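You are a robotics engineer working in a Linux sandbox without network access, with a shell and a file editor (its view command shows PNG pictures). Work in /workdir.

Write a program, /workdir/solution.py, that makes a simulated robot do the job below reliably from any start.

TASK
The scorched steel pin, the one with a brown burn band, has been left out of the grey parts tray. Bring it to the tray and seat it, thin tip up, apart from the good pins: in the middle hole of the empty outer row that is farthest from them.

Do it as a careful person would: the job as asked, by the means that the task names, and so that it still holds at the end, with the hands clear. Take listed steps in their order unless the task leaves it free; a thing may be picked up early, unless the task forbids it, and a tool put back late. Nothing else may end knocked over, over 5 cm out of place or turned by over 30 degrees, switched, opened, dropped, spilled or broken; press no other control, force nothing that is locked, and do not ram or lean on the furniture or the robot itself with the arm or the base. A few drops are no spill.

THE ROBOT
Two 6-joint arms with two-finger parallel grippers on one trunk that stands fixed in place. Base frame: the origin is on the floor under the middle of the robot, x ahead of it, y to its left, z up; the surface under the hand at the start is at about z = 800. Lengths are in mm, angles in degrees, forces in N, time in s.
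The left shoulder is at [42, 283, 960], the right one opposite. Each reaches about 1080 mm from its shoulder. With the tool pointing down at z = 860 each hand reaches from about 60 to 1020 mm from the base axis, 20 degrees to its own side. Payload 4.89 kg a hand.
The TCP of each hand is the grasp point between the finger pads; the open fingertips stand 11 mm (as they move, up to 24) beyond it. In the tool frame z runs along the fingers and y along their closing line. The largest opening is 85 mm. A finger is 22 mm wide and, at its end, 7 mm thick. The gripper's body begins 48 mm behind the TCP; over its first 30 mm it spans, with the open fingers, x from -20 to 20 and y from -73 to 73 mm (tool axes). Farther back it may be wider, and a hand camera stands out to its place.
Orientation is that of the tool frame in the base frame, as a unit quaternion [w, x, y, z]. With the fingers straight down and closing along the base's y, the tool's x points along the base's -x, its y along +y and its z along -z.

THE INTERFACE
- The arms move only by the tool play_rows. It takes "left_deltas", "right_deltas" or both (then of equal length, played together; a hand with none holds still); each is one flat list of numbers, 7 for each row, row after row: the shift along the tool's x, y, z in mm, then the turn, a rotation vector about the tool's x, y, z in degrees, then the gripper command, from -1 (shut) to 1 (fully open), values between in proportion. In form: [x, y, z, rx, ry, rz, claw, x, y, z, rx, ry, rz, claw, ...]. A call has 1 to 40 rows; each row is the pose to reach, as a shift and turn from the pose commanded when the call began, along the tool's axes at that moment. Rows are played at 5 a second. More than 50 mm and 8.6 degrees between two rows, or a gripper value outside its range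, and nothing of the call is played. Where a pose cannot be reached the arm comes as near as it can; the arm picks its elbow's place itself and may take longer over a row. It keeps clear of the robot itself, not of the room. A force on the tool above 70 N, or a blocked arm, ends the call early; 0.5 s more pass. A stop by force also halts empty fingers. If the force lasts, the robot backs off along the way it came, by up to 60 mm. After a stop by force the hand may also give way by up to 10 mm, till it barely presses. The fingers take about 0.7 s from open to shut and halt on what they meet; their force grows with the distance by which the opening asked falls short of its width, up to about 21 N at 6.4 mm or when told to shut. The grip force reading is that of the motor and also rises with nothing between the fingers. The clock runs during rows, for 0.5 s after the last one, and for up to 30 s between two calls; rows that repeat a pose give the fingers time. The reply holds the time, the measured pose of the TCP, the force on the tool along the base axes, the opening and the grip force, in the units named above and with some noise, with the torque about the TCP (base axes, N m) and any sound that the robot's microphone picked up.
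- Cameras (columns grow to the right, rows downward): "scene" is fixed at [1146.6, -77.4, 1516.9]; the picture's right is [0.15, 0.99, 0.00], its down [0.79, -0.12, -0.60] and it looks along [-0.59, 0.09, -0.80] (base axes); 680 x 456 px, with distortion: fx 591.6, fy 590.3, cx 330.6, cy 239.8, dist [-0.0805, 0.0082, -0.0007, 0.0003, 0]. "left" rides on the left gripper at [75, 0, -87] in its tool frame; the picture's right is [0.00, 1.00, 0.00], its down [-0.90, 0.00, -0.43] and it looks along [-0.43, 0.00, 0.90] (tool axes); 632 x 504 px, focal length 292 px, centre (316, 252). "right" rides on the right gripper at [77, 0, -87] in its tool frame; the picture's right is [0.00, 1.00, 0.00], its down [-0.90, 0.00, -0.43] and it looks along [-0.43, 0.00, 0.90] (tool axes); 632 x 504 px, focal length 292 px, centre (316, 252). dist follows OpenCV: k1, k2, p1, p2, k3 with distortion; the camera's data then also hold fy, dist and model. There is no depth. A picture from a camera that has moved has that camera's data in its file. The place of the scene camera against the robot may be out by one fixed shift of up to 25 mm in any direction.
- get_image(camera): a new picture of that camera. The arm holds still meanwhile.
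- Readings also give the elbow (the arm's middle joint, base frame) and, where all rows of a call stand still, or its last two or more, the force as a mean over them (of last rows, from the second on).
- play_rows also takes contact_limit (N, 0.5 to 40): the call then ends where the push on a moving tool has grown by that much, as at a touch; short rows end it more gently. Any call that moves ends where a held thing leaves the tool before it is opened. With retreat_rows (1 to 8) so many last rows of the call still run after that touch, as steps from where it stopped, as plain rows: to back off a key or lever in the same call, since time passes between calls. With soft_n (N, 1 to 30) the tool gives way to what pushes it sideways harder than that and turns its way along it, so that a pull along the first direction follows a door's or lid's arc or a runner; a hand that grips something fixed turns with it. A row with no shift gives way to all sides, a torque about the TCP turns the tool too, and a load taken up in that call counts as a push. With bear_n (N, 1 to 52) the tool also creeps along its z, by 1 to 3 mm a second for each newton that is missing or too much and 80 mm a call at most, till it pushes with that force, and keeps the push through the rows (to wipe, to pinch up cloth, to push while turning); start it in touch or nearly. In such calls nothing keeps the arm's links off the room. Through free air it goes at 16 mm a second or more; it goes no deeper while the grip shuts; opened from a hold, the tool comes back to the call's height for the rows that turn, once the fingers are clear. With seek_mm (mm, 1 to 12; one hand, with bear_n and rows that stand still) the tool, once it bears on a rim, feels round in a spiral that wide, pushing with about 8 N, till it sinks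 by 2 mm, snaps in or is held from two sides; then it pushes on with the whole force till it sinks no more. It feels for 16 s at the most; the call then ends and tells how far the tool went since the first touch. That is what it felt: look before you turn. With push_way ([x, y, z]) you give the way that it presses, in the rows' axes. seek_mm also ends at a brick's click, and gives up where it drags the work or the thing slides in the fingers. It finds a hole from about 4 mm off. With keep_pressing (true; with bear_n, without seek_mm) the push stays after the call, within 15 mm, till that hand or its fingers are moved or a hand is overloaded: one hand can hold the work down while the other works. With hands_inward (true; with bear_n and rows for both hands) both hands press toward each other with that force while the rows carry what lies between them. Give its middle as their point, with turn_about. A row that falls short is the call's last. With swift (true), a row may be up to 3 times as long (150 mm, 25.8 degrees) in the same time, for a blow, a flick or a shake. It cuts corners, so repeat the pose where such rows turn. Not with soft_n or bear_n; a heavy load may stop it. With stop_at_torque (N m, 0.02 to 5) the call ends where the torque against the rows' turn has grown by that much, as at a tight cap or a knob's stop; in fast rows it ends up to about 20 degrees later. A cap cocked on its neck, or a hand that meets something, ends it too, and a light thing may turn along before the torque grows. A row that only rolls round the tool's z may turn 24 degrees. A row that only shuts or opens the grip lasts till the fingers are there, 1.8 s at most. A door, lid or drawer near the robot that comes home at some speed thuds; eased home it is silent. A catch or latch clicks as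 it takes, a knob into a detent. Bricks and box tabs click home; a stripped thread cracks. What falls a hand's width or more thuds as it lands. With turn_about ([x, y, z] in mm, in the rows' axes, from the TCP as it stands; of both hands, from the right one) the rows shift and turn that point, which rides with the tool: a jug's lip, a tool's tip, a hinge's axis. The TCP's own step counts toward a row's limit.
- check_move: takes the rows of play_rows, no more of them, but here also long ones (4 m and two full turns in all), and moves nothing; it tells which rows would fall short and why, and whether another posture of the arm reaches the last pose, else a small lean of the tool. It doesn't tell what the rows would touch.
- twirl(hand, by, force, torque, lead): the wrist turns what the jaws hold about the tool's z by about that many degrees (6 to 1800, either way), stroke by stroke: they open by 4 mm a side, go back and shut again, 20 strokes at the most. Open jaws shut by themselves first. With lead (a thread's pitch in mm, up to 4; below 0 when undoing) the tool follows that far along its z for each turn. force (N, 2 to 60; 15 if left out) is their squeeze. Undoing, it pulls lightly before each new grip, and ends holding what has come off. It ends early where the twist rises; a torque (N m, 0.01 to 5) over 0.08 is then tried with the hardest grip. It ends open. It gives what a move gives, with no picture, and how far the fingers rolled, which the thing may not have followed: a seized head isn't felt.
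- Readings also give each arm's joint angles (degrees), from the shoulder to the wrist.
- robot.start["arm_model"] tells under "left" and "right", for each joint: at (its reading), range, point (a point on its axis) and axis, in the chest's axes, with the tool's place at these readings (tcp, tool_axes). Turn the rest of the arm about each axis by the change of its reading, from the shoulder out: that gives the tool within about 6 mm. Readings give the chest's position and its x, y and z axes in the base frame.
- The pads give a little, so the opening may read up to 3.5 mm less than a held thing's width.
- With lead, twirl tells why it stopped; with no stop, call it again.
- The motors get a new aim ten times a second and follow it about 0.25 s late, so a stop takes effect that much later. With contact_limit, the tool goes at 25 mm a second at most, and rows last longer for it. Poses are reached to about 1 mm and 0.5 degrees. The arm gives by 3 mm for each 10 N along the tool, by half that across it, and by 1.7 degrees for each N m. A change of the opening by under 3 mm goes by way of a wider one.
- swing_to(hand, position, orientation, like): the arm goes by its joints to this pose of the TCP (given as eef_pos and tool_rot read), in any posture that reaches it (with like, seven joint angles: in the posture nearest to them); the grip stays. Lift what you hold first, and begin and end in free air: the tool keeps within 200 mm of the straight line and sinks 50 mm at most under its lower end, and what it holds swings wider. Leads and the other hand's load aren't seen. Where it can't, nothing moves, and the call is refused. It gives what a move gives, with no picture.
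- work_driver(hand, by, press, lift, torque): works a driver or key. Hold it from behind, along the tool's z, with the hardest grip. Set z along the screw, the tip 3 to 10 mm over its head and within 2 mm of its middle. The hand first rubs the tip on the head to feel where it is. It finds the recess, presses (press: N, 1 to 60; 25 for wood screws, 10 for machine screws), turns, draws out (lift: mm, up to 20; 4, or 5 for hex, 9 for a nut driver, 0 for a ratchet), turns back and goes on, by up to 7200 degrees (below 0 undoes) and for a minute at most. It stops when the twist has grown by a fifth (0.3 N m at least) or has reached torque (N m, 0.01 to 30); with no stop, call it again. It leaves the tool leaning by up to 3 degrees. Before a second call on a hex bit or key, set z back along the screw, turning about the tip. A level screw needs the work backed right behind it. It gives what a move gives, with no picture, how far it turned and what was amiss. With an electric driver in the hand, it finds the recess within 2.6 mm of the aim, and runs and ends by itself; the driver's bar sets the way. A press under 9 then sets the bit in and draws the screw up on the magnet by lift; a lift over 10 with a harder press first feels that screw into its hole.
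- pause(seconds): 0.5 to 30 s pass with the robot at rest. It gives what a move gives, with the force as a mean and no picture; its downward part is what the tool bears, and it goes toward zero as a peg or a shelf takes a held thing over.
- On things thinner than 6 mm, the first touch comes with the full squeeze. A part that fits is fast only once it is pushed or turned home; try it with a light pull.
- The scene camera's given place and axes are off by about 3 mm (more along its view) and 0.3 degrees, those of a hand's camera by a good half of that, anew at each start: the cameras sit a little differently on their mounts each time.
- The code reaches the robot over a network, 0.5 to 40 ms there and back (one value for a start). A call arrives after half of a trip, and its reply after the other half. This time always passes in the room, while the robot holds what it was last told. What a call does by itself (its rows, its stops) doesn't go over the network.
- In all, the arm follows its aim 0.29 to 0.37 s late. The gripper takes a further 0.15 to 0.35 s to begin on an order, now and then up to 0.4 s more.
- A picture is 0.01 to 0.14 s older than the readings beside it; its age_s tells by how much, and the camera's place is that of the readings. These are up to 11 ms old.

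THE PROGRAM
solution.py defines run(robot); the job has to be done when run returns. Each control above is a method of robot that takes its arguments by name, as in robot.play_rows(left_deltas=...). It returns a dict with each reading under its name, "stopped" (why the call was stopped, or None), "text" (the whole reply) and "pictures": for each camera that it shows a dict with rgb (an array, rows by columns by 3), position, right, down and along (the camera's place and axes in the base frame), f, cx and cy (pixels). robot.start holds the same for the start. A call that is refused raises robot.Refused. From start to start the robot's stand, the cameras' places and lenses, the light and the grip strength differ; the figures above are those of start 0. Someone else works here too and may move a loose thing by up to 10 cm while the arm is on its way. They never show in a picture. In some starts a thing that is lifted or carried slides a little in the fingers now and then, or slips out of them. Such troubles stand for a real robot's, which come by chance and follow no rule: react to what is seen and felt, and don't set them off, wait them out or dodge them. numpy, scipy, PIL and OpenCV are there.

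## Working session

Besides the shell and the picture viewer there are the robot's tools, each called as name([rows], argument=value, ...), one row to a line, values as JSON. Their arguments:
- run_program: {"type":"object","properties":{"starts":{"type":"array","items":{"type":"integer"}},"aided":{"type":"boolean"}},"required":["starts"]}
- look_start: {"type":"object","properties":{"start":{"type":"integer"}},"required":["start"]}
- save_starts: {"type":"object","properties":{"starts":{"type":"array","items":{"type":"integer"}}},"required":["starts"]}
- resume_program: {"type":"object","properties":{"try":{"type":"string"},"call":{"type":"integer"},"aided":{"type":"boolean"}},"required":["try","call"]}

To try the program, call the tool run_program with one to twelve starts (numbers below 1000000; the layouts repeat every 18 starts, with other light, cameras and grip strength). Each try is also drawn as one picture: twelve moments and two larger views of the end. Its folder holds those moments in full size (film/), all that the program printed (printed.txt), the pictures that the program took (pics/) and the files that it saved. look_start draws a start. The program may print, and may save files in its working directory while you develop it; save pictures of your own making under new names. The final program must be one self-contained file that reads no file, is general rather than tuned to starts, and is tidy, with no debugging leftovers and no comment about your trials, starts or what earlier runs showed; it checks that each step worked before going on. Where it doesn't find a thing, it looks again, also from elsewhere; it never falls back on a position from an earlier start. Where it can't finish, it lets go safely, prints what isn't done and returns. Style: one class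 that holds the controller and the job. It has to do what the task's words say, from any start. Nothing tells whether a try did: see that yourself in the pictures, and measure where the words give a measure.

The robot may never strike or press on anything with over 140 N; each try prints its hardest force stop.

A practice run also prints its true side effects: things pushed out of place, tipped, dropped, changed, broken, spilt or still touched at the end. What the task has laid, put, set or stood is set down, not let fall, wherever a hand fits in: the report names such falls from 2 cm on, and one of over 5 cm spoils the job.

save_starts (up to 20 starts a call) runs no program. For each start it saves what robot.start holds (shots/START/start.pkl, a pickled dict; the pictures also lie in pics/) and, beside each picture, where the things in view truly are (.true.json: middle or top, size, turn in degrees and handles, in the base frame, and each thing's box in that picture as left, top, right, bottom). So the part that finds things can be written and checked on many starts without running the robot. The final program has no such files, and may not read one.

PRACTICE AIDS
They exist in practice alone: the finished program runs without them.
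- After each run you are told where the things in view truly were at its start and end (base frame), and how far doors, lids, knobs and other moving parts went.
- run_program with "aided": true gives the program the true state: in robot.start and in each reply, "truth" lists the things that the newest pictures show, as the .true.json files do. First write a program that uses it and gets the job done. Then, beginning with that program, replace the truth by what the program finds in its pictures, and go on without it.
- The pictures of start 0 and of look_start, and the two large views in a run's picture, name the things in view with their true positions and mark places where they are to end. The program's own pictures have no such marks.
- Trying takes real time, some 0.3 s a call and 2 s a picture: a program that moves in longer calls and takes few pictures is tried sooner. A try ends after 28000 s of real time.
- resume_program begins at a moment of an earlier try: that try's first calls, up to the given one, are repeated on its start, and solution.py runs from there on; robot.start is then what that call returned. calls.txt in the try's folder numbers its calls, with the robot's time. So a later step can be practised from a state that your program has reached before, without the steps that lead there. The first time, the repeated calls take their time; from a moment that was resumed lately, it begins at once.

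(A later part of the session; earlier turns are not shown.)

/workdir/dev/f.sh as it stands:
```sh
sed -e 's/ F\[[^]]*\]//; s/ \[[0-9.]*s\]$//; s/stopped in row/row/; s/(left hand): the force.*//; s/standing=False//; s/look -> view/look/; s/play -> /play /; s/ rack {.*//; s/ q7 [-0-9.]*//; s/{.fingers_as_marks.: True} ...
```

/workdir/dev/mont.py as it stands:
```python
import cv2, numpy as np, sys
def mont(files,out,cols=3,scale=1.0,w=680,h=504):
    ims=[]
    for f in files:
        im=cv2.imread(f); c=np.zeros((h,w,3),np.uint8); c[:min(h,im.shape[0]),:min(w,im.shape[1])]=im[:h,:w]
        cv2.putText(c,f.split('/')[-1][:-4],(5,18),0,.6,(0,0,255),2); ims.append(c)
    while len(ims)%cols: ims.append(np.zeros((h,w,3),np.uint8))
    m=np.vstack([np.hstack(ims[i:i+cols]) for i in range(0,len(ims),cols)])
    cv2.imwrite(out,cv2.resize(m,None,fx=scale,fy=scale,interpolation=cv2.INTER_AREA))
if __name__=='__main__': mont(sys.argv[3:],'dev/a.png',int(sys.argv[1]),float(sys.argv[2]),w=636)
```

```bash
cd /workdir && cat runs/012_start218/log.txt | sh dev/f.sh | grep -v "spot_pin\|fit_held" | head -150
```

```text
2.4 play False n=1 rows=7 {} at [621.6, 218.4, 1071.8] w85.2 
3.5 play False n=2 rows=2 {} at [621.5, 218.5, 1071.9] w85.2 
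7.7 play False n=3 rows=17 {} at [859.1, -90.7, 990.3] w85.2 
7.7 look () {} n=4 w=85.2 shifts= TRUE [848.0, 150.0, 806.0] -90.0 90
7.7 spot_tray -> {origin=[928.9,-127.5,836.1] yaw=1.08 first_filled_row=6} 
7.7 find_tray -> None {origin=[928.9,-127.5,836.1] yaw=1.08 first_filled_row=6}
12.2 play False n=5 rows=12 {} at [867.8, 150.6, 918.4] w85.2 
12.2 look () {} n=6 w=85.2 shifts= TRUE [848.0, 150.0, 806.0] -90.0 90
12.2 choose_grip -> {place=[839.5,149.4,827.3] along=36.50 width=12.00 opening=32.00 for_seating=True rank=0} 
16.3 play False n=7 rows=11 {} at [840.4, 149.3, 868.9] w31.9 
16.3 look () M n=8 w=31.9 shifts=['[-1.0,-2.0]'] TRUE [848.0, 150.0, 806.0] -90.0 90
16.3 choose_grip -> {place=[839.2,149.7,827.2] along=36.50 width=12.00 opening=32.00 for_seating=True rank=0} 
18.6 play False n=9 rows=2 {} at [838.6, 149.2, 868.9] w31.9 
21.1 play False n=10 rows=9 {'contact_limit': 4} at [839.5, 149.5, 832.3] w31.9 
23.9 play True n=11 rows=19 {'contact_limit': 3} at [839.4, 150.3, 825.6] w31.9 row 11 
25.0 play False n=12 rows=2 {} at [839.4, 149.0, 827.6] w31.9 
25.0 look () M n=13 w=31.9 shifts=['[-1.0,-2.0]', '[-1.4,-1.2]'] TRUE [848.0, 150.0, 806.0] -90.0 90
26.2 play False n=14 rows=2 {} at [836.3, 149.9, 827.8] w31.9 
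27.3 play False n=15 rows=2 {} at [838.1, 150.1, 827.0] w31.9 
28.4 play False n=16 rows=2 {} at [837.5, 149.4, 826.8] w31.9 
28.4 close_in -> {foot=[879.1,149.8,805.8] axis=[-1.0,0.0,0.0] match=0.79362416 } 
30.7 play False n=17 rows=5 {} at [837.5, 149.4, 826.9] w12.1 
32.4 play False n=18 rows=5 {} at [837.4, 149.5, 852.6] w12.1 
38.7 play False n=19 rows=27 {} at [804.5, 120.6, 866.7] w12.1 
38.7 look () {} n=20 w=12.1 shifts= TRUE [819.0, 106.0, 856.0] 49.0 1
38.7 measure_held_pin -> None {foot=[-26.6,-0.8,41.3] axis=[0.84,0.0,-0.55] width=12.10} foot-goal [-108.1,232.8,-13.1]
43.9 play !! the pin slipped out of the fingers
46.2 play False n=22 rows=5 {} at [854.1, -111.3, 894.6] w22.0 
48.1 play False n=23 rows=6 {} at [854.1, -111.3, 945.0] w22.0 
53.7 play False n=24 rows=23 {} at [848.4, -128.6, 932.9] w84.6 
53.7 look () {} n=25 w=84.6 shifts= TRUE [826.0, -58.0, 806.0] 154.0 90
57.2 play False n=26 rows=7 {} at [826.9, -57.7, 921.3] w84.6 
57.2 look () {} n=27 w=84.6 shifts= TRUE [826.0, -58.0, 806.0] 154.0 90
57.2 choose_grip -> {place=[832.5,-49.1,827.3] along=36.50 width=12.00 opening=32.00 for_seating=True rank=0} 
64.2 play False n=28 rows=24 {} at [833.0, -49.2, 868.9] w31.9 
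64.2 look () M n=29 w=31.9 shifts=['[-1.4,-1.2]', '[-1.6,-2.8]'] TRUE [826.0, -58.0, 806.0] 154.0 90
64.2 choose_grip -> {place=[830.0,-49.7,827.3] along=36.50 width=12.00 opening=32.00 for_seating=True rank=0} 
66.5 play False n=30 rows=2 {} at [829.1, -49.4, 869.7] w31.9 
67.6 play False n=31 rows=2 {} at [830.0, -50.1, 868.6] w31.9 
70.1 play False n=32 rows=9 {'contact_limit': 4} at [830.4, -49.8, 832.5] w31.9 
72.7 play True n=33 rows=19 {'contact_limit': 3} at [830.4, -49.5, 825.6] w31.9 row 10 
73.8 play False n=34 rows=2 {} at [830.4, -49.6, 827.8] w31.9 
73.8 look () M n=35 w=31.9 shifts=['[-1.6,-2.8]', '[-1.1,-2.5]'] TRUE [826.0, -58.0, 806.0] 154.0 90
75.0 play False n=36 rows=2 {} at [830.7, -47.8, 827.1] w31.9 
75.0 close_in -> {foot=[813.0,-85.3,805.9] axis=[0.44,0.9,0.0] match=0.6437237 } 
77.3 play False n=37 rows=5 {} at [830.7, -47.9, 827.2] w11.8 
79.0 play False n=38 rows=5 {} at [830.7, -48.0, 852.2] w11.8 
89.8 play False n=40 rows=45 {} at [804.1, 120.1, 866.1] w11.8 
89.8 look () {} n=41 w=11.8 shifts= TRUE [819.0, 105.0, 855.0] 120.0 0
89.8 measure_held_pin -> None {foot=[-26.7,-0.5,40.5] axis=[0.85,-0.0,-0.53] width=11.80} foot-goal [-108.9,232.9,-13.4]
94.6 play False n=42 rows=16 {} at [853.3, -110.4, 894.2] w11.4 
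94.6 look () {} n=43 w=11.4 shifts= TRUE [862.0, -129.0, 883.0] 103.0 2
94.6 measure_held_pin -> None {foot=[-26.9,-0.6,40.7] axis=[0.85,-0.0,-0.53] width=11.80} foot-goal [-66.4,-0.8,13.6]
94.6 update_tray -> False {origin=[928.9,-127.5,836.1] yaw=1.08 first_filled_row=6}
101.8 play False n=44 rows=26 {} at [860.5, -91.1, 989.4] w11.4 
101.8 look () {} n=45 w=11.4 shifts= TRUE [871.0, -94.0, 968.0] -97.0 88
101.8 spot_tray -> {origin=[930.1,-127.0,838.1] yaw=1.17 first_filled_row=6} 
101.8 find_tray -> None {origin=[930.1,-127.0,838.1] yaw=1.17 first_filled_row=6}
108.2 play False n=46 rows=26 {} at [855.3, -110.4, 897.7] w11.4 
108.2 look () {} n=47 w=11.4 shifts= TRUE [864.0, -130.0, 886.0] 103.0 0
108.2 measure_held_pin -> None {foot=[-26.9,-0.7,41.4] axis=[0.84,-0.0,-0.54] width=11.80} foot-goal [-65.2,-2.1,14.9]
108.2 update_tray -> False {origin=[930.1,-127.0,838.1] yaw=1.17 first_filled_row=6}
112.7 play !! the pin slipped out of the fingers
112.7 find_tray !! the pin slipped out of the fingers
114.8 play False n=49 rows=5 {} at [857.6, -101.2, 940.5] w22.0 
116.7 play False n=50 rows=6 {} at [857.4, -100.9, 990.3] w22.0 
120.0 play False n=51 rows=12 {} at [851.7, -115.3, 933.2] w85.3 
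120.0 look () {} n=52 w=85.3 shifts= TRUE [875.0, -111.0, 806.0] 162.0 90
120.0 choose_grip -> {place=[875.6,-110.5,821.0] along=32.50 width=65.00 opening=76.00 for_seating=False rank=116} 
126.1 play False n=53 rows=7 {} at [875.0, -110.4, 863.1] w76.2 
126.1 look () M n=54 w=76.2 shifts=['[-1.6,-2.8]', '[-1.1,-2.5]'] TRUE [875.0, -111.0, 806.0] 162.0 90
126.1 choose_grip -> {place=[875.8,-111.3,821.0] along=32.50 width=65.00 opening=76.00 for_seating=False rank=116} 
128.1 play False n=55 rows=2 {} at [876.0, -111.3, 862.7] w76.2 
130.6 play False n=56 rows=9 {'contact_limit': 4} at [876.1, -111.0, 825.5] w76.2 
133.5 play True n=57 rows=18 {'contact_limit': 3} at [876.2, -111.0, 817.9] w76.2 row 12 
134.6 play False n=58 rows=2 {} at [875.6, -111.8, 821.8] w76.2 
134.6 look () M n=59 w=76.2 shifts=['[-1.6,-2.8]', '[-1.1,-2.5]'] TRUE [875.0, -111.0, 806.0] 162.0 90
135.8 play False n=60 rows=2 {} at [874.1, -110.4, 822.0] w76.2 
135.8 close_in -> {foot=[870.8,-143.2,806.6] axis=[0.15,0.99,0.0] match=0.5892434 } 
138.0 play False n=61 rows=5 {} at [874.1, -110.4, 822.1] w65.4 
139.7 play False n=62 rows=5 {} at [873.9, -110.5, 847.2] w65.4 
142.2 play !! the pin slipped out of the fingers
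142.2 lay_down !! the pin slipped out of the fingers
143.9 play False n=64 rows=5 {} at [847.5, -5.5, 844.7] w52.9 
145.8 play False n=65 rows=6 {} at [847.6, -5.6, 894.7] w52.9 
148.2 play False n=66 rows=8 {} at [865.7, -3.2, 931.6] w85.0 
148.2 look () {} n=67 w=85.0 shifts= TRUE [829.0, -77.0, 806.0] 176.0 90
152.3 play False n=68 rows=8 {} at [826.9, -72.7, 921.7] w85.0 
152.3 look () {} n=69 w=85.0 shifts= TRUE [829.0, -77.0, 806.0] 176.0 90
152.3 choose_grip -> {place=[832.7,-67.5,827.3] along=36.50 width=12.00 opening=32.00 for_seating=True rank=0} 
158.0 play False n=70 rows=19 {} at [833.4, -67.0, 869.2] w32.1 
158.0 look () M n=71 w=32.1 shifts=['[-1.1,-2.5]', '[-0.6,-1.8]'] TRUE [829.0, -77.0, 806.0] 176.0 90
158.0 choose_grip -> {place=[830.0,-68.3,827.3] along=36.50 width=12.00 opening=32.00 for_seating=True rank=0} 
160.2 play False n=72 rows=2 {} at [829.9, -68.2, 869.6] w32.1 
162.7 play False n=73 rows=9 {'contact_limit': 4} at [829.4, -68.8, 832.2] w32.1 
165.3 play True n=74 rows=18 {'contact_limit': 3} at [830.0, -68.7, 826.0] w32.1 row 10 
166.4 play False n=75 rows=2 {} at [829.1, -67.9, 827.9] w32.1 
166.4 look () M n=76 w=32.1 shifts=['[-0.6,-1.8]', '[-1.0,-2.5]'] TRUE [829.0, -77.0, 806.0] 176.0 90
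167.6 play False n=77 rows=2 {} at [830.3, -65.3, 827.8] w32.1 
167.6 close_in -> {foot=[826.6,-107.2,806.3] axis=[0.08,1.0,0.0] match=0.657391 } 
169.9 play False n=78 rows=5 {} at [829.9, -65.7, 827.7] w12.0 
171.6 play False n=79 rows=5 {} at [829.8, -65.6, 853.1] w12.0 
174.7 play !! the pin slipped out of the fingers
177.0 play False n=81 rows=5 {} at [825.0, -19.6, 857.3] w22.2 
178.9 play False n=82 rows=6 {} at [824.7, -19.2, 907.3] w22.2 
181.7 play False n=83 rows=10 {} at [842.9, -30.1, 931.6] w85.1 
181.7 look () {} n=84 w=85.1 shifts= TRUE [846.0, -70.0, 806.0] 179.0 90
185.4 play False n=85 rows=7 {} at [845.6, -66.7, 922.2] w85.1 
185.4 look () {} n=86 w=85.1 shifts= TRUE [846.0, -70.0, 806.0] 179.0 90
185.4 choose_grip -> {place=[848.7,-61.0,827.3] along=36.50 width=12.00 opening=32.00 for_seating=True rank=0} 
191.2 play False n=87 rows=19 {} at [849.0, -61.5, 868.5] w32.2 
191.2 look () M n=88 w=32.2 shifts=['[-1.0,-2.5]', '[-0.6,-1.5]'] TRUE [846.0, -70.0, 806.0] 179.0 90
191.2 choose_grip -> {place=[846.1,-61.6,827.3] along=36.50 width=12.00 opening=32.00 for_seating=True rank=0} 
193.6 play False n=89 rows=2 {} at [845.9, -61.0, 869.2] w32.2 
196.1 play False n=90 rows=9 {'contact_limit': 4} at [845.6, -61.4, 832.5] w32.2 
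198.8 play True n=91 rows=19 {'contact_limit': 3} at [845.9, -61.4, 825.6] w32.2 row 11 
199.9 play False n=92 rows=2 {} at [846.1, -61.3, 827.8] w32.2 
199.9 look () M n=93 w=32.2 shifts=['[-0.6,-1.5]', '[-1.2,-2.2]'] TRUE [846.0, -70.0, 806.0] 179.0 90
201.1 play False n=94 rows=2 {} at [845.9, -59.7, 827.7] w32.2 
201.1 close_in -> {foot=[845.0,-101.5,805.9] axis=[0.02,1.0,0.0] match=0.67846686 } 
203.2 play False n=95 rows=5 {} at [845.9, -59.6, 827.6] w12.1 
204.9 play False n=96 rows=5 {} at [846.8, -60.6, 852.3] w12.1 
208.8 play !! the pin slipped out of the fingers
211.1 play False n=98 rows=5 {} at [832.3, 1.6, 857.5] w22.1 
213.0 play False n=99 rows=6 {} at [831.9, 1.9, 907.2] w22.1 
216.0 play False n=100 rows=11 {} at [852.0, -10.4, 932.3] w85.4 
216.0 look () {} n=101 w=85.4 shifts= TRUE [844.0, -42.0, 806.0] -133.0 90
216.0 choose_grip -> {place=[840.1,-34.7,827.3] along=36.50 width=12.00 opening=32.00 for_seating=True rank=0} 
220.2 play False n=102 rows=11 {} at [840.0, -35.1, 869.1] w31.3 
220.2 look () M n=103 w=31.3 shifts=['[-1.2,-2.2]', '[0.0,-1.8]'] TRUE [844.0, -42.0, 806.0] -133.0 90
220.2 choose_grip -> {place=[838.4,-35.8,827.3] along=36.50 width=12.00 opening=32.00 for_seating=True rank=0} 
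222.4 play False n=104 rows=2 {} at [838.2, -35.7, 868.9] w31.3 
224.9 play False n=105 rows=9 {'contact_limit': 4} at [838.0, -35.8, 832.1] w31.3 
227.6 play True n=106 rows=18 {'contact_limit': 3} at [838.1, -35.6, 825.9] w31.3 row 11 
228.7 play False n=107 rows=2 {} at [838.9, -36.2, 827.8] w31.3 
228.7 look () M n=108 w=31.3 shifts=['[0.0,-1.8]', '[-0.9,-2.0]'] TRUE [844.0, -42.0, 806.0] -133.0 90
229.9 play False n=109 rows=2 {} at [835.8, -33.8, 827.9] w31.3 
229.9 close_in -> {foot=[866.7,-62.2,806.1] axis=[-0.74,0.68,0.0] match=0.70624423 } 
232.2 play False n=110 rows=5 {} at [835.9, -33.7, 827.8] w12.2 
233.9 play False n=111 rows=5 {} at [835.8, -33.6, 852.1] w12.2 
241.2 play False n=112 rows=32 {} at [805.5, 120.4, 868.4] w12.2 
241.2 look () {} n=113 w=12.2 shifts= TRUE [821.0, 105.0, 856.0] 130.0 0
241.2 measure_held_pin -> None {foot=[-26.9,-0.8,41.6] axis=[0.85,0.0,-0.53] width=12.20} foot-goal [-108.0,232.1,-13.9]
244.2 play !! the pin slipped out of the fingers
246.5 play False n=115 rows=5 {} at [828.9, 17.9, 880.8] w22.0 
248.4 play False n=116 rows=6 {} at [828.9, 17.7, 930.5] w22.0 
254.3 play False n=117 rows=25 {} at [861.6, -0.1, 931.9] w85.2 
254.3 look () {} n=118 w=85.2 shifts= TRUE [833.0, 49.0, 806.0] -166.0 90
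257.6 play False n=119 rows=5 {} at [861.8, 45.3, 918.4] w85.2 
257.6 look () {} n=120 w=85.2 shifts= TRUE [833.0, 49.0, 806.0] -166.0 90
```

View /workdir/runs/012_start218/film.png

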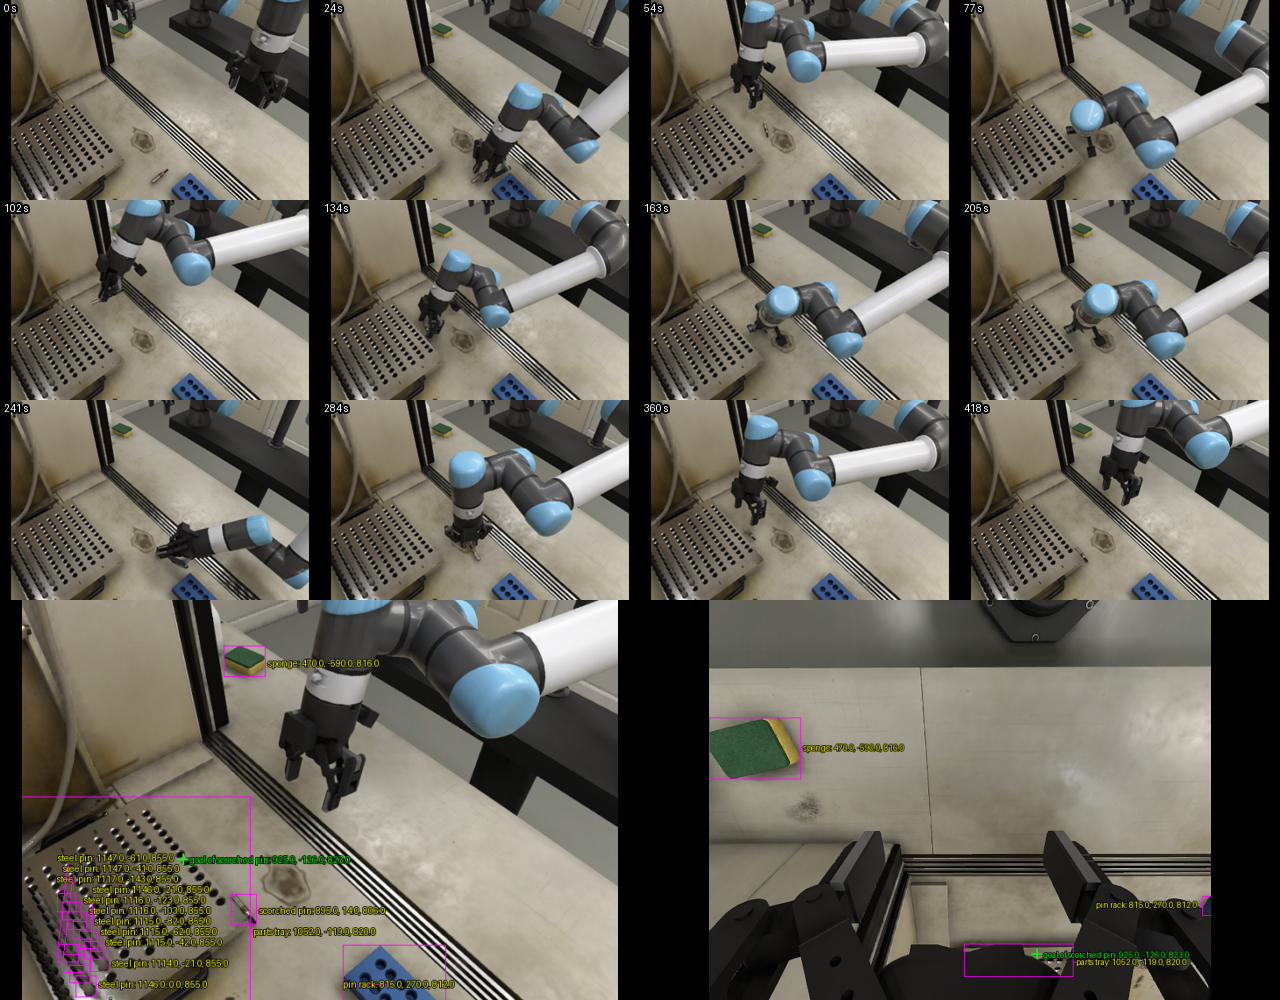

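```bash
cd /workdir && for r in runs/00[678]* runs/01*; do if grep -q -i "slip" $r/printed.txt $r/log.txt 2>/dev/null; then echo "== $r"; grep -B3 "play !! the pin slipped" $r/log.txt 2>/dev/null| grep "play" | sh dev/f.sh ; fi; done; sed -n 15,25p runs/012_start218/calls.txt | cut -c1-300; ls runs/012_start218
```

```text
== runs/007_start3
36.2 play False n=21 rows=5 {} at [704.5, 163.0, 827.8] w12.0 
38.1 play !! the pin slipped out of the fingers
== runs/008_start112
24.2 play False n=14 rows=2 {} at [836.1, 99.5, 827.8] w31.5 
26.5 play False n=15 rows=5 {} at [836.0, 99.7, 827.2] w12.0 
28.7 play !! the pin slipped out of the fingers
== runs/010_start200
26.1 play False n=14 rows=5 {} at [847.2, 148.2, 818.3] w64.6 
27.8 play False n=15 rows=5 {} at [847.2, 148.0, 844.7] w53.1 
28.6 play !! the pin slipped out of the fingers
== runs/011_start200
28.9 play False n=14 rows=5 {} at [848.1, 146.3, 819.1] w65.1 
30.8 play !! the pin slipped out of the fingers
61.2 play False n=31 rows=5 {} at [848.2, 151.0, 818.3] w64.9 
62.8 play False n=32 rows=5 {} at [848.9, 151.5, 843.6] w64.9 
65.0 play !! the pin slipped out of the fingers
== runs/011_start210
25.3 play False n=14 rows=5 {} at [787.5, 149.7, 827.8] w12.0 
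27.1 play False n=15 rows=5 {} at [787.2, 150.9, 852.8] w12.0 
32.3 play !! the pin slipped out of the fingers
== runs/012_start213
43.5 play False n=23 rows=5 {} at [883.3, 117.3, 827.6] w12.2 
45.2 play False n=24 rows=5 {} at [882.5, 117.7, 852.8] w12.2 
53.1 play !! the pin slipped out of the fingers
78.8 play False n=38 rows=5 {} at [839.5, 81.6, 827.5] w11.8 
80.4 play False n=39 rows=5 {} at [839.4, 81.7, 851.5] w11.8 
85.6 play !! the pin slipped out of the fingers
145.2 play False n=72 rows=5 {} at [805.0, 109.4, 827.7] w12.1 
146.8 play False n=73 rows=5 {} at [806.2, 109.8, 852.6] w12.1 
150.8 play !! the pin slipped out of the fingers
== runs/012_start214
44.8 play !! the pin slipped out of the fingers
90.0 play !! the pin slipped out of the fingers
154.3 play False n=74 rows=5 {} at [799.3, 113.1, 827.9] w11.6 
156.0 play False n=75 rows=5 {} at [799.6, 113.0, 853.6] w11.6 
160.3 play !! the pin slipped out of the fingers
181.3 play False n=88 rows=2 {} at [832.0, 83.2, 827.5] w32.8 
183.6 play False n=89 rows=5 {} at [832.0, 83.3, 827.5] w12.0 
185.6 play !! the pin slipped out of the fingers
334.1 play !! the pin slipped out of the fingers
== runs/012_start215
79.4 play !! the pin slipped out of the fingers
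== runs/012_start216
83.3 play !! the pin slipped out of the fingers
== runs/012_start217
26.7 play False n=15 rows=5 {} at [836.7, 99.7, 827.6] w12.3 
28.3 play False n=16 rows=5 {} at [837.9, 99.2, 853.3] w12.3 
35.8 play !! the pin slipped out of the fingers
== runs/012_start218
43.9 play !! the pin slipped out of the fingers
112.7 play !! the pin slipped out of the fingers
138.0 play False n=61 rows=5 {} at [874.1, -110.4, 822.1] w65.4 
139.7 play False n=62 rows=5 {} at [873.9, -110.5, 847.2] w65.4 
142.2 play !! the pin slipped out of the fingers
169.9 play False n=78 rows=5 {} at [829.9, -65.7, 827.7] w12.0 
171.6 play False n=79 rows=5 {} at [829.8, -65.6, 853.1] w12.0 
174.7 play !! the pin slipped out of the fingers
203.2 play False n=95 rows=5 {} at [845.9, -59.6, 827.6] w12.1 
204.9 play False n=96 rows=5 {} at [846.8, -60.6, 852.3] w12.1 
208.8 play !! the pin slipped out of the fingers
244.2 play !! the pin slipped out of the fingers
275.9 play False n=129 rows=5 {} at [831.1, 59.5, 825.4] w11.5 
277.6 play False n=130 rows=5 {} at [831.1, 60.6, 850.2] w11.5 
280.2 play !! the pin slipped out of the fingers
303.2 play False n=144 rows=2 {} at [807.1, 66.3, 827.7] w32.5 
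305.5 play False n=145 rows=5 {} at [807.1, 66.2, 827.9] w11.8 
307.6 play !! the pin slipped out of the fingers
349.2 play !! the pin slipped out of the fingers
15 27.3 s play_rows
16 28.4 s play_rows
17 30.7 s play_rows
18 32.4 s play_rows
19 38.7 s play_rows
20 38.7 s get_image
21 43.9 s play_rows
22 46.2 s play_rows
23 48.1 s play_rows
24 53.7 s play_rows
25 53.7 s get_image
calls.txt
film
film.png
log.txt
pics
printed.txt
solution.py
```

```bash
cd /workdir && cat runs/012_start214/log.txt | sh dev/f.sh | grep -v "fit_held\|play False" | head -150
```

```text
7.1 look () {} n=4 w=85.4 shifts= TRUE [847.0, 150.0, 806.0] -90.0 90
7.1 spot_tray -> {origin=[919.9,-124.5,841.0] yaw=0.99 first_filled_row=6} 
7.1 find_tray -> None {origin=[919.9,-124.5,841.0] yaw=0.99 first_filled_row=6}
7.1 spot_pin -> {foot=[879.2,149.2,806.0] axis=[-1.0,-0.0,0.0] match=0.8531036 } 
11.5 look () {} n=6 w=85.4 shifts= TRUE [847.0, 150.0, 806.0] -90.0 90
11.5 spot_pin -> {foot=[877.2,149.7,806.0] axis=[-1.0,0.0,0.0] match=0.77906674 } 
11.5 choose_grip -> {place=[835.3,149.9,827.3] along=36.50 width=12.00 opening=32.00 for_seating=True rank=0} 
15.7 look () M n=8 w=32.1 shifts=[] TRUE [785.0, 145.0, 806.0] -89.0 90
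15.7 spot_pin -> {foot=[813.2,145.3,806.0] axis=[-1.0,-0.01,-0.0] match=0.710891 } 
15.7 choose_grip -> {place=[771.3,144.9,827.3] along=36.50 width=12.00 opening=32.00 for_seating=True rank=0} 
18.6 look () M n=10 w=32.1 shifts=['[0.4,-1.2]'] TRUE [785.0, 145.0, 806.0] -89.0 90
18.6 spot_pin -> {foot=[814.9,144.8,806.1] axis=[-1.0,-0.01,-0.0] match=0.85727507 } 
18.6 choose_grip -> {place=[773.1,144.3,827.3] along=36.50 width=12.00 opening=32.00 for_seating=True rank=0} 
25.9 play True n=13 rows=18 {'contact_limit': 3} at [772.9, 144.4, 825.3] w32.1 row 10 
27.0 look () M n=15 w=32.1 shifts=['[0.4,-1.2]', '[0.5,-1.5]'] TRUE [785.0, 145.0, 806.0] -89.0 90
28.2 close_in -> {foot=[817.0,144.7,805.9] axis=[-1.0,-0.01,-0.0] match=0.8119516 } 
38.5 look () {} n=20 w=12.1 shifts= TRUE [811.0, 109.0, 856.0] 44.0 0
38.5 measure_held_pin -> None {foot=[-26.9,-0.4,36.2] axis=[0.87,0.0,-0.49] width=12.10} foot-goal [-111.2,235.1,-15.9]
44.8 play !! the pin slipped out of the fingers
54.4 look () {} n=25 w=85.5 shifts= TRUE [814.0, -51.0, 806.0] 85.0 90
54.4 spot_pin -> {foot=[843.9,-52.6,806.0] axis=[-1.0,0.09,-0.0] match=0.8648584 } 
57.3 look () {} n=27 w=85.5 shifts= TRUE [814.0, -51.0, 806.0] 85.0 90
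57.3 spot_pin -> {foot=[844.5,-53.8,806.0] axis=[-1.0,0.09,-0.0] match=0.7579615 } 
57.3 choose_grip -> {place=[802.8,-50.1,827.3] along=36.50 width=12.00 opening=32.00 for_seating=True rank=0} 
61.4 look () M n=29 w=32.3 shifts=['[0.5,-1.5]', '[0.6,-1.5]'] TRUE [814.0, -51.0, 806.0] 85.0 90
61.4 spot_pin -> {foot=[844.0,-53.2,806.1] axis=[-1.0,0.08,-0.0] match=0.8140807 } 
61.4 choose_grip -> {place=[802.3,-49.7,827.3] along=36.50 width=12.00 opening=32.00 for_seating=True rank=0} 
67.5 play True n=31 rows=18 {'contact_limit': 3} at [802.2, -49.7, 825.8] w32.3 row 10 
68.6 look () M n=33 w=32.3 shifts=['[0.6,-1.5]', '[-0.2,-2.0]'] TRUE [814.0, -51.0, 806.0] 85.0 90
69.8 close_in -> {foot=[845.2,-53.7,806.4] axis=[-1.0,0.08,-0.0] match=0.7560707 } 
80.1 look () {} n=38 w=12.0 shifts= TRUE [810.0, 108.0, 856.0] -173.0 1
80.1 measure_held_pin -> None {foot=[-26.7,-0.3,36.2] axis=[0.87,0.0,-0.5] width=12.00} foot-goal [-111.9,234.6,-15.4]
85.0 look () {} n=40 w=12.0 shifts= TRUE [857.0, -128.0, 884.0] 154.0 1
85.0 measure_held_pin -> None {foot=[-26.5,-0.2,35.8] axis=[0.87,0.0,-0.5] width=12.00} foot-goal [-64.2,-0.5,12.8]
85.0 update_tray -> False {origin=[919.9,-124.5,841.0] yaw=0.99 first_filled_row=6}
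90.0 play !! the pin slipped out of the fingers
90.0 find_tray !! the pin slipped out of the fingers
97.2 look () {} n=45 w=85.2 shifts= TRUE [809.0, -215.0, 806.0] -37.0 90
97.2 spot_pin -> {foot=[786.4,-243.0,806.0] axis=[0.59,0.81,0.0] match=0.78587437 } 
101.1 look () {} n=47 w=85.2 shifts= TRUE [809.0, -215.0, 806.0] -37.0 90
101.1 spot_pin -> {foot=[788.1,-239.9,806.0] axis=[0.59,0.81,0.0] match=0.7218724 } 
101.1 choose_grip -> {place=[805.7,-212.6,821.0] along=32.50 width=65.00 opening=76.00 for_seating=False rank=116} 
106.4 look () M n=49 w=76.2 shifts=['[0.6,-1.5]', '[-0.2,-2.0]'] TRUE [809.0, -215.0, 806.0] -37.0 90
106.4 spot_pin -> {foot=[789.2,-240.6,806.0] axis=[0.56,0.83,0.0] match=0.73632854 } 
106.4 choose_grip -> {place=[806.0,-212.7,821.0] along=32.50 width=65.00 opening=76.00 for_seating=False rank=116} 
113.8 play True n=52 rows=19 {'contact_limit': 3} at [805.9, -212.7, 818.0] w76.2 row 12 
114.9 look () M n=54 w=76.2 shifts=['[0.6,-1.5]', '[-0.2,-2.0]'] TRUE [809.0, -215.0, 806.0] -37.0 90
117.2 close_in -> {foot=[787.2,-239.6,806.7] axis=[0.58,0.81,0.0] match=0.77360684 } 
130.4 play True n=61 rows=21 {'contact_limit': 3} at [809.9, 106.6, 822.3] w65.2 row 8 
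134.3 lay_down -> None 
138.7 look () {} n=65 w=85.2 shifts= TRUE [810.0, 111.0, 806.0] 79.0 90
138.7 spot_pin -> {foot=[839.7,104.7,806.0] axis=[-0.98,0.19,-0.0] match=0.80328894 } 
138.7 choose_grip -> {place=[798.6,112.5,827.3] along=36.50 width=12.00 opening=32.00 for_seating=True rank=0} 
143.0 look () M n=67 w=32.5 shifts=['[-0.2,-2.0]', '[0.1,-1.8]'] TRUE [810.0, 111.0, 806.0] 79.0 90
143.0 spot_pin -> {foot=[839.0,105.0,806.1] axis=[-0.98,0.19,-0.0] match=0.83290935 } 
143.0 choose_grip -> {place=[797.9,112.9,827.3] along=36.50 width=12.00 opening=32.00 for_seating=True rank=0} 
149.9 play True n=70 rows=18 {'contact_limit': 3} at [798.0, 112.9, 825.7] w32.5 row 8 
151.0 look () M n=72 w=32.5 shifts=['[0.1,-1.8]', '[0.5,-2.0]'] TRUE [810.0, 111.0, 806.0] 79.0 90
152.2 close_in -> {foot=[840.2,105.1,806.3] axis=[-0.98,0.19,-0.0] match=0.75796914 } 
160.3 play !! the pin slipped out of the fingers
168.2 look () {} n=80 w=85.2 shifts= TRUE [841.0, 89.0, 806.0] -55.0 90
168.2 spot_pin -> {foot=[865.8,106.8,806.0] axis=[-0.82,-0.58,-0.0] match=0.8286454 } 
168.2 choose_grip -> {place=[831.6,82.6,827.3] along=36.50 width=12.00 opening=32.00 for_seating=True rank=0} 
171.8 look () M n=82 w=32.8 shifts=['[0.5,-2.0]', '[0.9,-1.2]'] TRUE [841.0, 89.0, 806.0] -55.0 90
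171.8 spot_pin -> {foot=[865.5,106.3,806.1] axis=[-0.82,-0.58,-0.0] match=0.85212654 } 
171.8 choose_grip -> {place=[831.3,82.2,827.3] along=36.50 width=12.00 opening=32.00 for_seating=True rank=0} 
179.0 play True n=85 rows=18 {'contact_limit': 3} at [830.9, 81.4, 825.7] w32.8 row 11 
180.1 look () M n=87 w=32.8 shifts=['[0.9,-1.2]', '[0.5,-1.2]'] TRUE [841.0, 89.0, 806.0] -55.0 90
181.3 close_in -> {foot=[866.3,107.0,806.3] axis=[-0.82,-0.57,-0.0] match=0.806364 } 
185.6 play !! the pin slipped out of the fingers
192.3 look () {} n=94 w=85.4 shifts= TRUE [840.0, 88.0, 806.0] -55.0 90
192.3 spot_pin -> {foot=[864.9,106.5,806.0] axis=[-0.82,-0.57,-0.0] match=0.809033 } 
192.3 choose_grip -> {place=[830.7,82.5,827.3] along=36.50 width=12.00 opening=32.00 for_seating=True rank=0} 
196.2 look () M n=96 w=31.6 shifts=['[0.5,-1.2]', '[0.62,-1.0]'] TRUE [840.0, 88.0, 806.0] -55.0 90
196.2 spot_pin -> {foot=[865.0,105.6,806.1] axis=[-0.82,-0.58,-0.0] match=0.8521209 } 
196.2 choose_grip -> {place=[830.7,81.5,827.3] along=36.50 width=12.00 opening=32.00 for_seating=True rank=0} 
204.6 play True n=100 rows=19 {'contact_limit': 3} at [831.8, 81.1, 825.8] w31.6 row 10 
205.6 look () M n=102 w=31.6 shifts=['[0.62,-1.0]', '[0.62,-0.75]'] TRUE [840.0, 88.0, 806.0] -55.0 90
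209.0 close_in -> {foot=[865.8,106.3,806.4] axis=[-0.82,-0.57,-0.0] match=0.80165917 } 
219.6 look () {} n=109 w=11.6 shifts= TRUE [811.0, 108.0, 856.0] 11.0 0
219.6 measure_held_pin -> None {foot=[-26.8,-0.2,36.4] axis=[0.87,0.0,-0.5] width=11.60} foot-goal [-110.9,234.6,-15.4]
224.5 look () {} n=111 w=11.6 shifts= TRUE [858.0, -128.0, 886.0] -8.0 0
224.5 measure_held_pin -> None {foot=[-26.6,-0.3,36.1] axis=[0.87,0.0,-0.5] width=11.60} foot-goal [-63.5,-0.7,15.1]
224.5 update_tray -> False {origin=[919.9,-124.5,841.0] yaw=0.99 first_filled_row=6}
231.8 look () {} n=113 w=11.6 shifts= TRUE [871.0, -93.0, 968.0] -105.0 89
231.8 spot_tray -> {origin=[920.4,-125.2,842.0] yaw=0.99 first_filled_row=6} 
231.8 find_tray -> None {origin=[920.4,-125.2,842.0] yaw=0.99 first_filled_row=6}
238.4 look () {} n=115 w=11.6 shifts= TRUE [856.0, -129.0, 886.0] -8.0 0
238.4 measure_held_pin -> None {foot=[-26.2,-0.2,36.1] axis=[0.86,0.0,-0.51] width=11.60} foot-goal [-65.4,-1.4,14.4]
238.4 update_tray -> False {origin=[920.4,-125.2,842.0] yaw=0.99 first_filled_row=6}
245.6 look () {} n=117 w=11.6 shifts= TRUE [871.0, -93.0, 969.0] -105.0 90
245.6 spot_tray -> {origin=[920.4,-124.9,841.9] yaw=0.97 first_filled_row=6} 
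245.6 find_tray -> None {origin=[920.4,-124.9,841.9] yaw=0.97 first_filled_row=6}
252.2 look () {} n=119 w=11.6 shifts= TRUE [857.0, -128.0, 885.0] -8.0 0
252.2 measure_held_pin -> None {foot=[-26.0,-0.4,35.8] axis=[0.86,0.0,-0.51] width=11.60} foot-goal [-64.9,0.4,14.4]
252.2 update_tray -> False {origin=[920.4,-124.9,841.9] yaw=0.97 first_filled_row=6}
259.4 look () {} n=121 w=11.6 shifts= TRUE [871.0, -94.0, 968.0] -106.0 89
259.4 spot_tray -> {origin=[920.2,-125.0,842.0] yaw=0.96 first_filled_row=6} 
259.4 find_tray -> None {origin=[920.2,-125.0,842.0] yaw=0.96 first_filled_row=6}
269.7 play True n=125 rows=19 {'contact_limit': 3} at [801.9, 109.8, 827.0] w11.6 row 6 
273.5 lay_down -> None 
276.4 look () {} n=129 w=85.3 shifts= TRUE [814.0, 108.0, 806.0] -100.0 90
276.4 spot_pin -> {foot=[843.8,102.1,806.0] axis=[-0.99,0.17,-0.0] match=0.81548655 } 
276.4 choose_grip -> {place=[802.5,109.1,827.3] along=36.50 width=12.00 opening=32.00 for_seating=True rank=0} 
280.5 look () M n=131 w=31.6 shifts=['[0.62,-0.75]', '[0.1,-1.8]'] TRUE [814.0, 108.0, 806.0] -100.0 90
280.5 spot_pin -> {foot=[843.1,102.7,806.1] axis=[-0.99,0.17,-0.0] match=0.8524788 } 
280.5 choose_grip -> {place=[801.8,109.8,827.3] along=36.50 width=12.00 opening=32.00 for_seating=True rank=0} 
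289.1 play True n=135 rows=19 {'contact_limit': 3} at [802.4, 109.6, 825.7] w31.9 row 10 
290.2 look () M n=137 w=31.4 shifts=['[0.1,-1.8]', '[0.2,-1.2]'] TRUE [814.0, 108.0, 806.0] -100.0 90
292.4 close_in -> {foot=[844.3,102.6,806.3] axis=[-0.99,0.17,-0.0] match=0.78199095 } 
302.9 look () {} n=143 w=11.5 shifts= TRUE [812.0, 108.0, 855.0] 10.0 1
302.9 measure_held_pin -> None {foot=[-26.6,-0.0,37.4] axis=[0.87,0.0,-0.5] width=11.50} foot-goal [-110.5,234.9,-17.2]
307.6 look () {} n=145 w=11.5 shifts= TRUE [856.0, -128.0, 886.0] -9.0 0
307.6 measure_held_pin -> None {foot=[-26.4,-0.0,37.0] axis=[0.86,0.0,-0.5] width=11.50} foot-goal [-65.4,-0.1,14.3]
307.6 update_tray -> False {origin=[920.2,-125.0,842.0] yaw=0.96 first_filled_row=6}
314.9 look () {} n=147 w=11.5 shifts= TRUE [871.0, -94.0, 970.0] -106.0 90
314.9 spot_tray -> {origin=[920.1,-125.0,841.9] yaw=1.01 first_filled_row=6} 
314.9 find_tray -> None {origin=[920.1,-125.0,841.9] yaw=1.01 first_filled_row=6}
321.4 look () {} n=149 w=11.5 shifts= TRUE [857.0, -129.0, 885.0] -9.0 0
321.4 measure_held_pin -> None {foot=[-25.9,-0.1,36.6] axis=[0.86,0.0,-0.51] width=11.50} foot-goal [-64.8,-1.1,13.9]
321.4 update_tray -> False {origin=[920.1,-125.0,841.9] yaw=1.01 first_filled_row=6}
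328.6 look () {} n=151 w=11.5 shifts= TRUE [872.0, -93.0, 968.0] -107.0 87
328.6 spot_tray -> {origin=[920.4,-125.1,841.8] yaw=0.96 first_filled_row=6} 
328.6 find_tray -> None {origin=[920.4,-125.1,841.8] yaw=0.96 first_filled_row=6}
334.1 play !! the pin slipped out of the fingers
343.0 look () {} n=156 w=84.6 shifts= TRUE [849.0, -125.0, 806.0] 175.0 90
343.0 spot_pin -> {foot=[849.6,-93.0,806.0] axis=[-0.1,-1.0,0.0] match=0.80119526 } 
343.0 choose_grip -> {place=[847.9,-109.6,827.3] along=22.00 width=12.00 opening=32.00 for_seating=False rank=50} 
351.1 look () M n=158 w=31.9 shifts=['[0.2,-1.2]', '[1.1,1.5]'] TRUE [849.0, -125.0, 806.0] 175.0 90
351.1 spot_pin -> {foot=[852.3,-92.2,806.0] axis=[-0.1,-1.0,0.0] match=0.7679909 } 
351.1 choose_grip -> {place=[850.7,-108.8,827.3] along=22.00 width=12.00 opening=32.00 for_seating=False rank=50} 
360.3 play True n=162 rows=19 {'contact_limit': 3} at [851.2, -108.6, 825.7] w31.9 row 10 
361.4 look () M n=164 w=31.9 shifts=['[1.1,1.5]', '[0.2,1.8]'] TRUE [849.0, -125.0, 806.0] 175.0 90
361.4 close_in -> {foot=[852.0,-92.6,806.1] axis=[-0.1,-1.0,0.0] match=0.7116851 } 
373.9 play True n=169 rows=19 {'contact_limit': 3} at [813.1, 124.3, 827.3] w12.0 row 8 
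377.7 lay_down -> None 
381.5 look () {} n=173 w=84.9 shifts= TRUE [810.0, 108.0, 806.0] 175.0 90
381.5 spot_pin -> {foot=[808.8,140.7,806.0] axis=[-0.06,-1.0,0.0] match=0.7600439 } 
381.5 choose_grip -> {place=[806.2,99.0,827.3] along=36.50 width=12.00 opening=32.00 for_seating=True rank=0} 
387.0 look () M n=175 w=32.1 shifts=['[1.1,1.5]', '[0.2,1.8]'] TRUE [810.0, 108.0, 806.0] 175.0 90
387.0 spot_pin -> None 
396.0 look () {} n=179 w=84.8 shifts= TRUE [810.0, 108.0, 806.0] 175.0 90
396.0 spot_pin -> {foot=[810.7,140.3,806.0] axis=[-0.09,-1.0,0.0] match=0.7683383 } 
396.0 choose_grip -> {place=[806.7,98.6,827.3] along=36.50 width=12.00 opening=32.00 for_seating=True rank=0} 
401.5 look () M n=181 w=32.3 shifts=['[1.1,1.5]', '[0.2,1.8]'] TRUE [810.0, 108.0, 806.0] 175.0 90
401.5 spot_pin -> None 
410.3 look () {} n=185 w=84.8 shifts= TRUE [810.0, 108.0, 806.0] 175.0 90
410.3 spot_pin -> {foot=[810.7,140.3,806.0] axis=[-0.09,-1.0,0.0] match=0.7811721 } 
410.3 choose_grip -> {place=[806.8,98.6,827.3] along=36.50 width=12.00 opening=32.00 for_seating=True rank=0} 
415.8 look () M n=187 w=32.4 shifts=['[1.1,1.5]', '[0.2,1.8]'] TRUE [810.0, 108.0, 806.0] 175.0 90
```

```bash
cd /workdir && ls runs/012_start214/pics | grep png | tr '\n' ' '; grep -n "look\|spot_pin" runs/012_start215/log.txt | sh dev/f.sh | tail -32; python3 dev/mont.py 3 1 runs/012_start214/pics/040_left.png runs/012_start218/pics/043_left.png runs/012_start214/pics/175_left.png runs/012_start214/pics/173_left.png runs/012_start214/pics/158_left.png runs/012_start214/pics/164_left.png
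```

```text
000_left.png 000_right.png 000_scene.png 005_left.png 007_left.png 010_left.png 012_left.png 019_left.png 026_left.png 033_left.png 035_left.png 038_left.png 043_left.png 050_left.png 052_left.png 059_left.png 061_left.png 064_left.png 070_left.png 084_left.png 086_left.png 092_left.png 102_left.png 104_left.png 110_left.png 118_left.png 120_left.png 127_left.png 135_left.png 138_left.png 140_left.png 143_left.png 145_left.png 148_left.png 150_left.png 159_left.png 162_left.png 168_left.png 175_left.png 177_left.png 180_left.png 182_left.png 184_left.png 190_left.png 192_left.png 199_left.png 209_left.png 211_left.png 216_left.png 218_left.png 222_left.png 224_left.png 229_left.png 231_left.png 101:150.3 look () {} n=69 w=84.9 shifts= TRUE [814.0, 107.0, 806.0] -173.0 90
102:150.3 spot_pin -> {foot=[810.3,138.8,806.0] axis=[0.13,-0.99,0.0] match=0.79622847 } 
105:156.8 look () M n=71 w=31.7 shifts=['[0.1,-1.5]', '[-2.8,-4.0]'] TRUE [814.0, 107.0, 806.0] -173.0 90
106:156.8 spot_pin -> None 
110:166.2 look () {} n=75 w=85.2 shifts= TRUE [814.0, 107.0, 806.0] -173.0 90
111:166.2 spot_pin -> {foot=[810.3,138.8,806.0] axis=[0.13,-0.99,0.0] match=0.79566795 } 
114:172.6 look () M n=77 w=31.7 shifts=['[-2.8,-4.0]', '[-2.4,-4.2]'] TRUE [814.0, 107.0, 806.0] -173.0 90
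115:172.6 spot_pin -> None 
119:181.8 look () {} n=81 w=85.3 shifts= TRUE [814.0, 107.0, 806.0] -173.0 90
120:181.8 spot_pin -> {foot=[810.4,138.9,806.0] axis=[0.13,-0.99,0.0] match=0.797613 } 
123:188.1 look () M n=83 w=31.5 shifts=['[-2.4,-4.2]', '[-2.2,-4.0]'] TRUE [814.0, 107.0, 806.0] -173.0 90
124:188.1 spot_pin -> None 
128:197.3 look () {} n=87 w=85.2 shifts= TRUE [814.0, 107.0, 806.0] -173.0 90
129:197.3 spot_pin -> {foot=[810.5,138.7,806.0] axis=[0.13,-0.99,0.0] match=0.79900235 } 
132:203.8 look () M n=89 w=32.0 shifts=['[-2.2,-4.0]', '[-2.0,-4.0]'] TRUE [814.0, 107.0, 806.0] -173.0 90
133:203.8 spot_pin -> None 
137:213.1 look () {} n=93 w=85.1 shifts= TRUE [814.0, 107.0, 806.0] -173.0 90
138:213.1 spot_pin -> {foot=[810.4,139.2,806.0] axis=[0.13,-0.99,0.0] match=0.78706455 } 
141:219.4 look () M n=95 w=31.7 shifts=['[-2.2,-4.0]', '[-2.0,-4.0]'] TRUE [814.0, 107.0, 806.0] -173.0 90
142:219.4 spot_pin -> None 
146:228.6 look () {} n=99 w=85.1 shifts= TRUE [814.0, 107.0, 806.0] -173.0 90
147:228.6 spot_pin -> {foot=[810.7,139.0,806.0] axis=[0.13,-0.99,0.0] match=0.8102722 } 
150:234.8 look () M n=101 w=31.6 shifts=['[-2.0,-4.0]', '[-2.9,-3.5]'] TRUE [814.0, 107.0, 806.0] -173.0 90
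151:234.8 spot_pin -> None 
155:244.2 look () {} n=105 w=85.1 shifts= TRUE [814.0, 107.0, 806.0] -173.0 90
156:244.2 spot_pin -> {foot=[810.7,139.4,806.0] axis=[0.13,-0.99,0.0] match=0.79219323 } 
159:250.3 look () M n=107 w=31.7 shifts=['[-2.9,-3.5]', '[-2.5,-4.0]'] TRUE [814.0, 107.0, 806.0] -173.0 90
160:250.3 spot_pin -> None 
164:259.6 look () {} n=111 w=85.3 shifts= TRUE [814.0, 107.0, 806.0] -173.0 90
165:259.6 spot_pin -> {foot=[810.6,139.4,806.0] axis=[0.13,-0.99,0.0] match=0.797702 } 
168:265.7 look () M n=113 w=32.1 shifts=['[-2.5,-4.0]', '[-2.1,-4.0]'] TRUE [814.0, 107.0, 806.0] -173.0 90
169:265.7 spot_pin -> None [ WARN:0@0.044] global loadsave.cpp:275 findDecoder imread_('runs/012_start214/pics/040_left.png'): can't open/read file: check file path/integrity
Traceback (most recent call last):
  File "/workdir/dev/mont.py", line 10, in <module>
    if __name__=='__main__': mont(sys.argv[3:],'dev/a.png',int(sys.argv[1]),float(sys.argv[2]),w=636)
                             ~~~~^^^^^^^^^^^^^^^^^^^^^^^^^^^^^^^^^^^^^^^^^^^^^^^^^^^^^^^^^^^^^^^^^^^^
  File "/workdir/dev/mont.py", line 5, in mont
    im=cv2.imread(f); c=np.zeros((h,w,3),np.uint8); c[:min(h,im.shape[0]),:min(w,im.shape[1])]=im[:h,:w]
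                                                                                               ~~^^^^^^^
TypeError: 'NoneType' object is not subscriptable
```

View /workdir/dev/a.png

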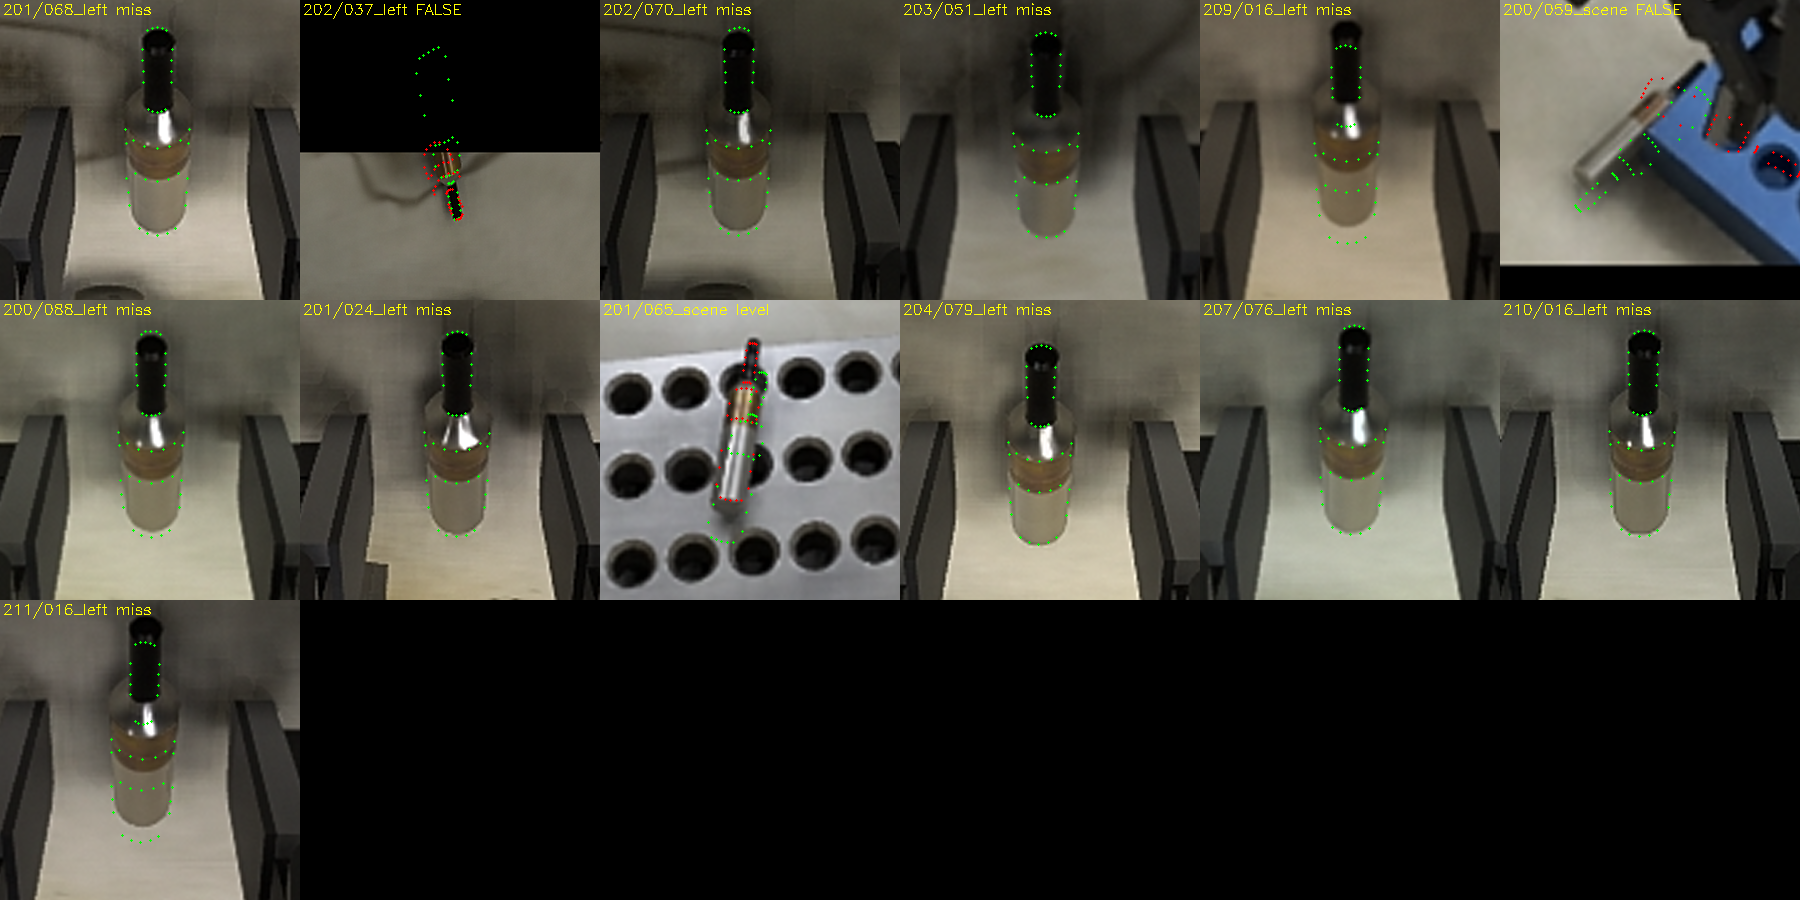

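```bash
cd /workdir && cat > dev/pic.py <<'E'
import glob,re,sys
def pics(run):
    if '/' not in run: run='runs/'+run
    log=open(run+'/log.txt').read().split('\n')
    looks=[l for l in log if ' look -> ' in l]
    P=sorted((p for p in glob.glob(run+'/pics/*.png') if not p.split('/')[-1].startswith('000')),key=lambda p:int(p.split('/')[-1].split('_')[0]))
    if any('staged' in l for l in log):
        k=sum(' look -> ' in l for l in log[:[i for i,l in enumerate(log) if 'staged' in l][0]]); P=P[:k]+P[k+3:]
    return {int(re.search(r' n=(\d+)',l).group(1)):p for p,l in zip(P,looks)}
if __name__=='__main__':
    for a in sys.argv[1:]:
        r,ns=a.split(':')
        for n in ns.split(','): print(pics(r)[int(n)])
E
python3 dev/mont.py 3 1 $(python3 dev/pic.py 012_start214:40 012_start218:43 012_start214:175,173,158 012_start215:71)
```

```text
(no output)
```

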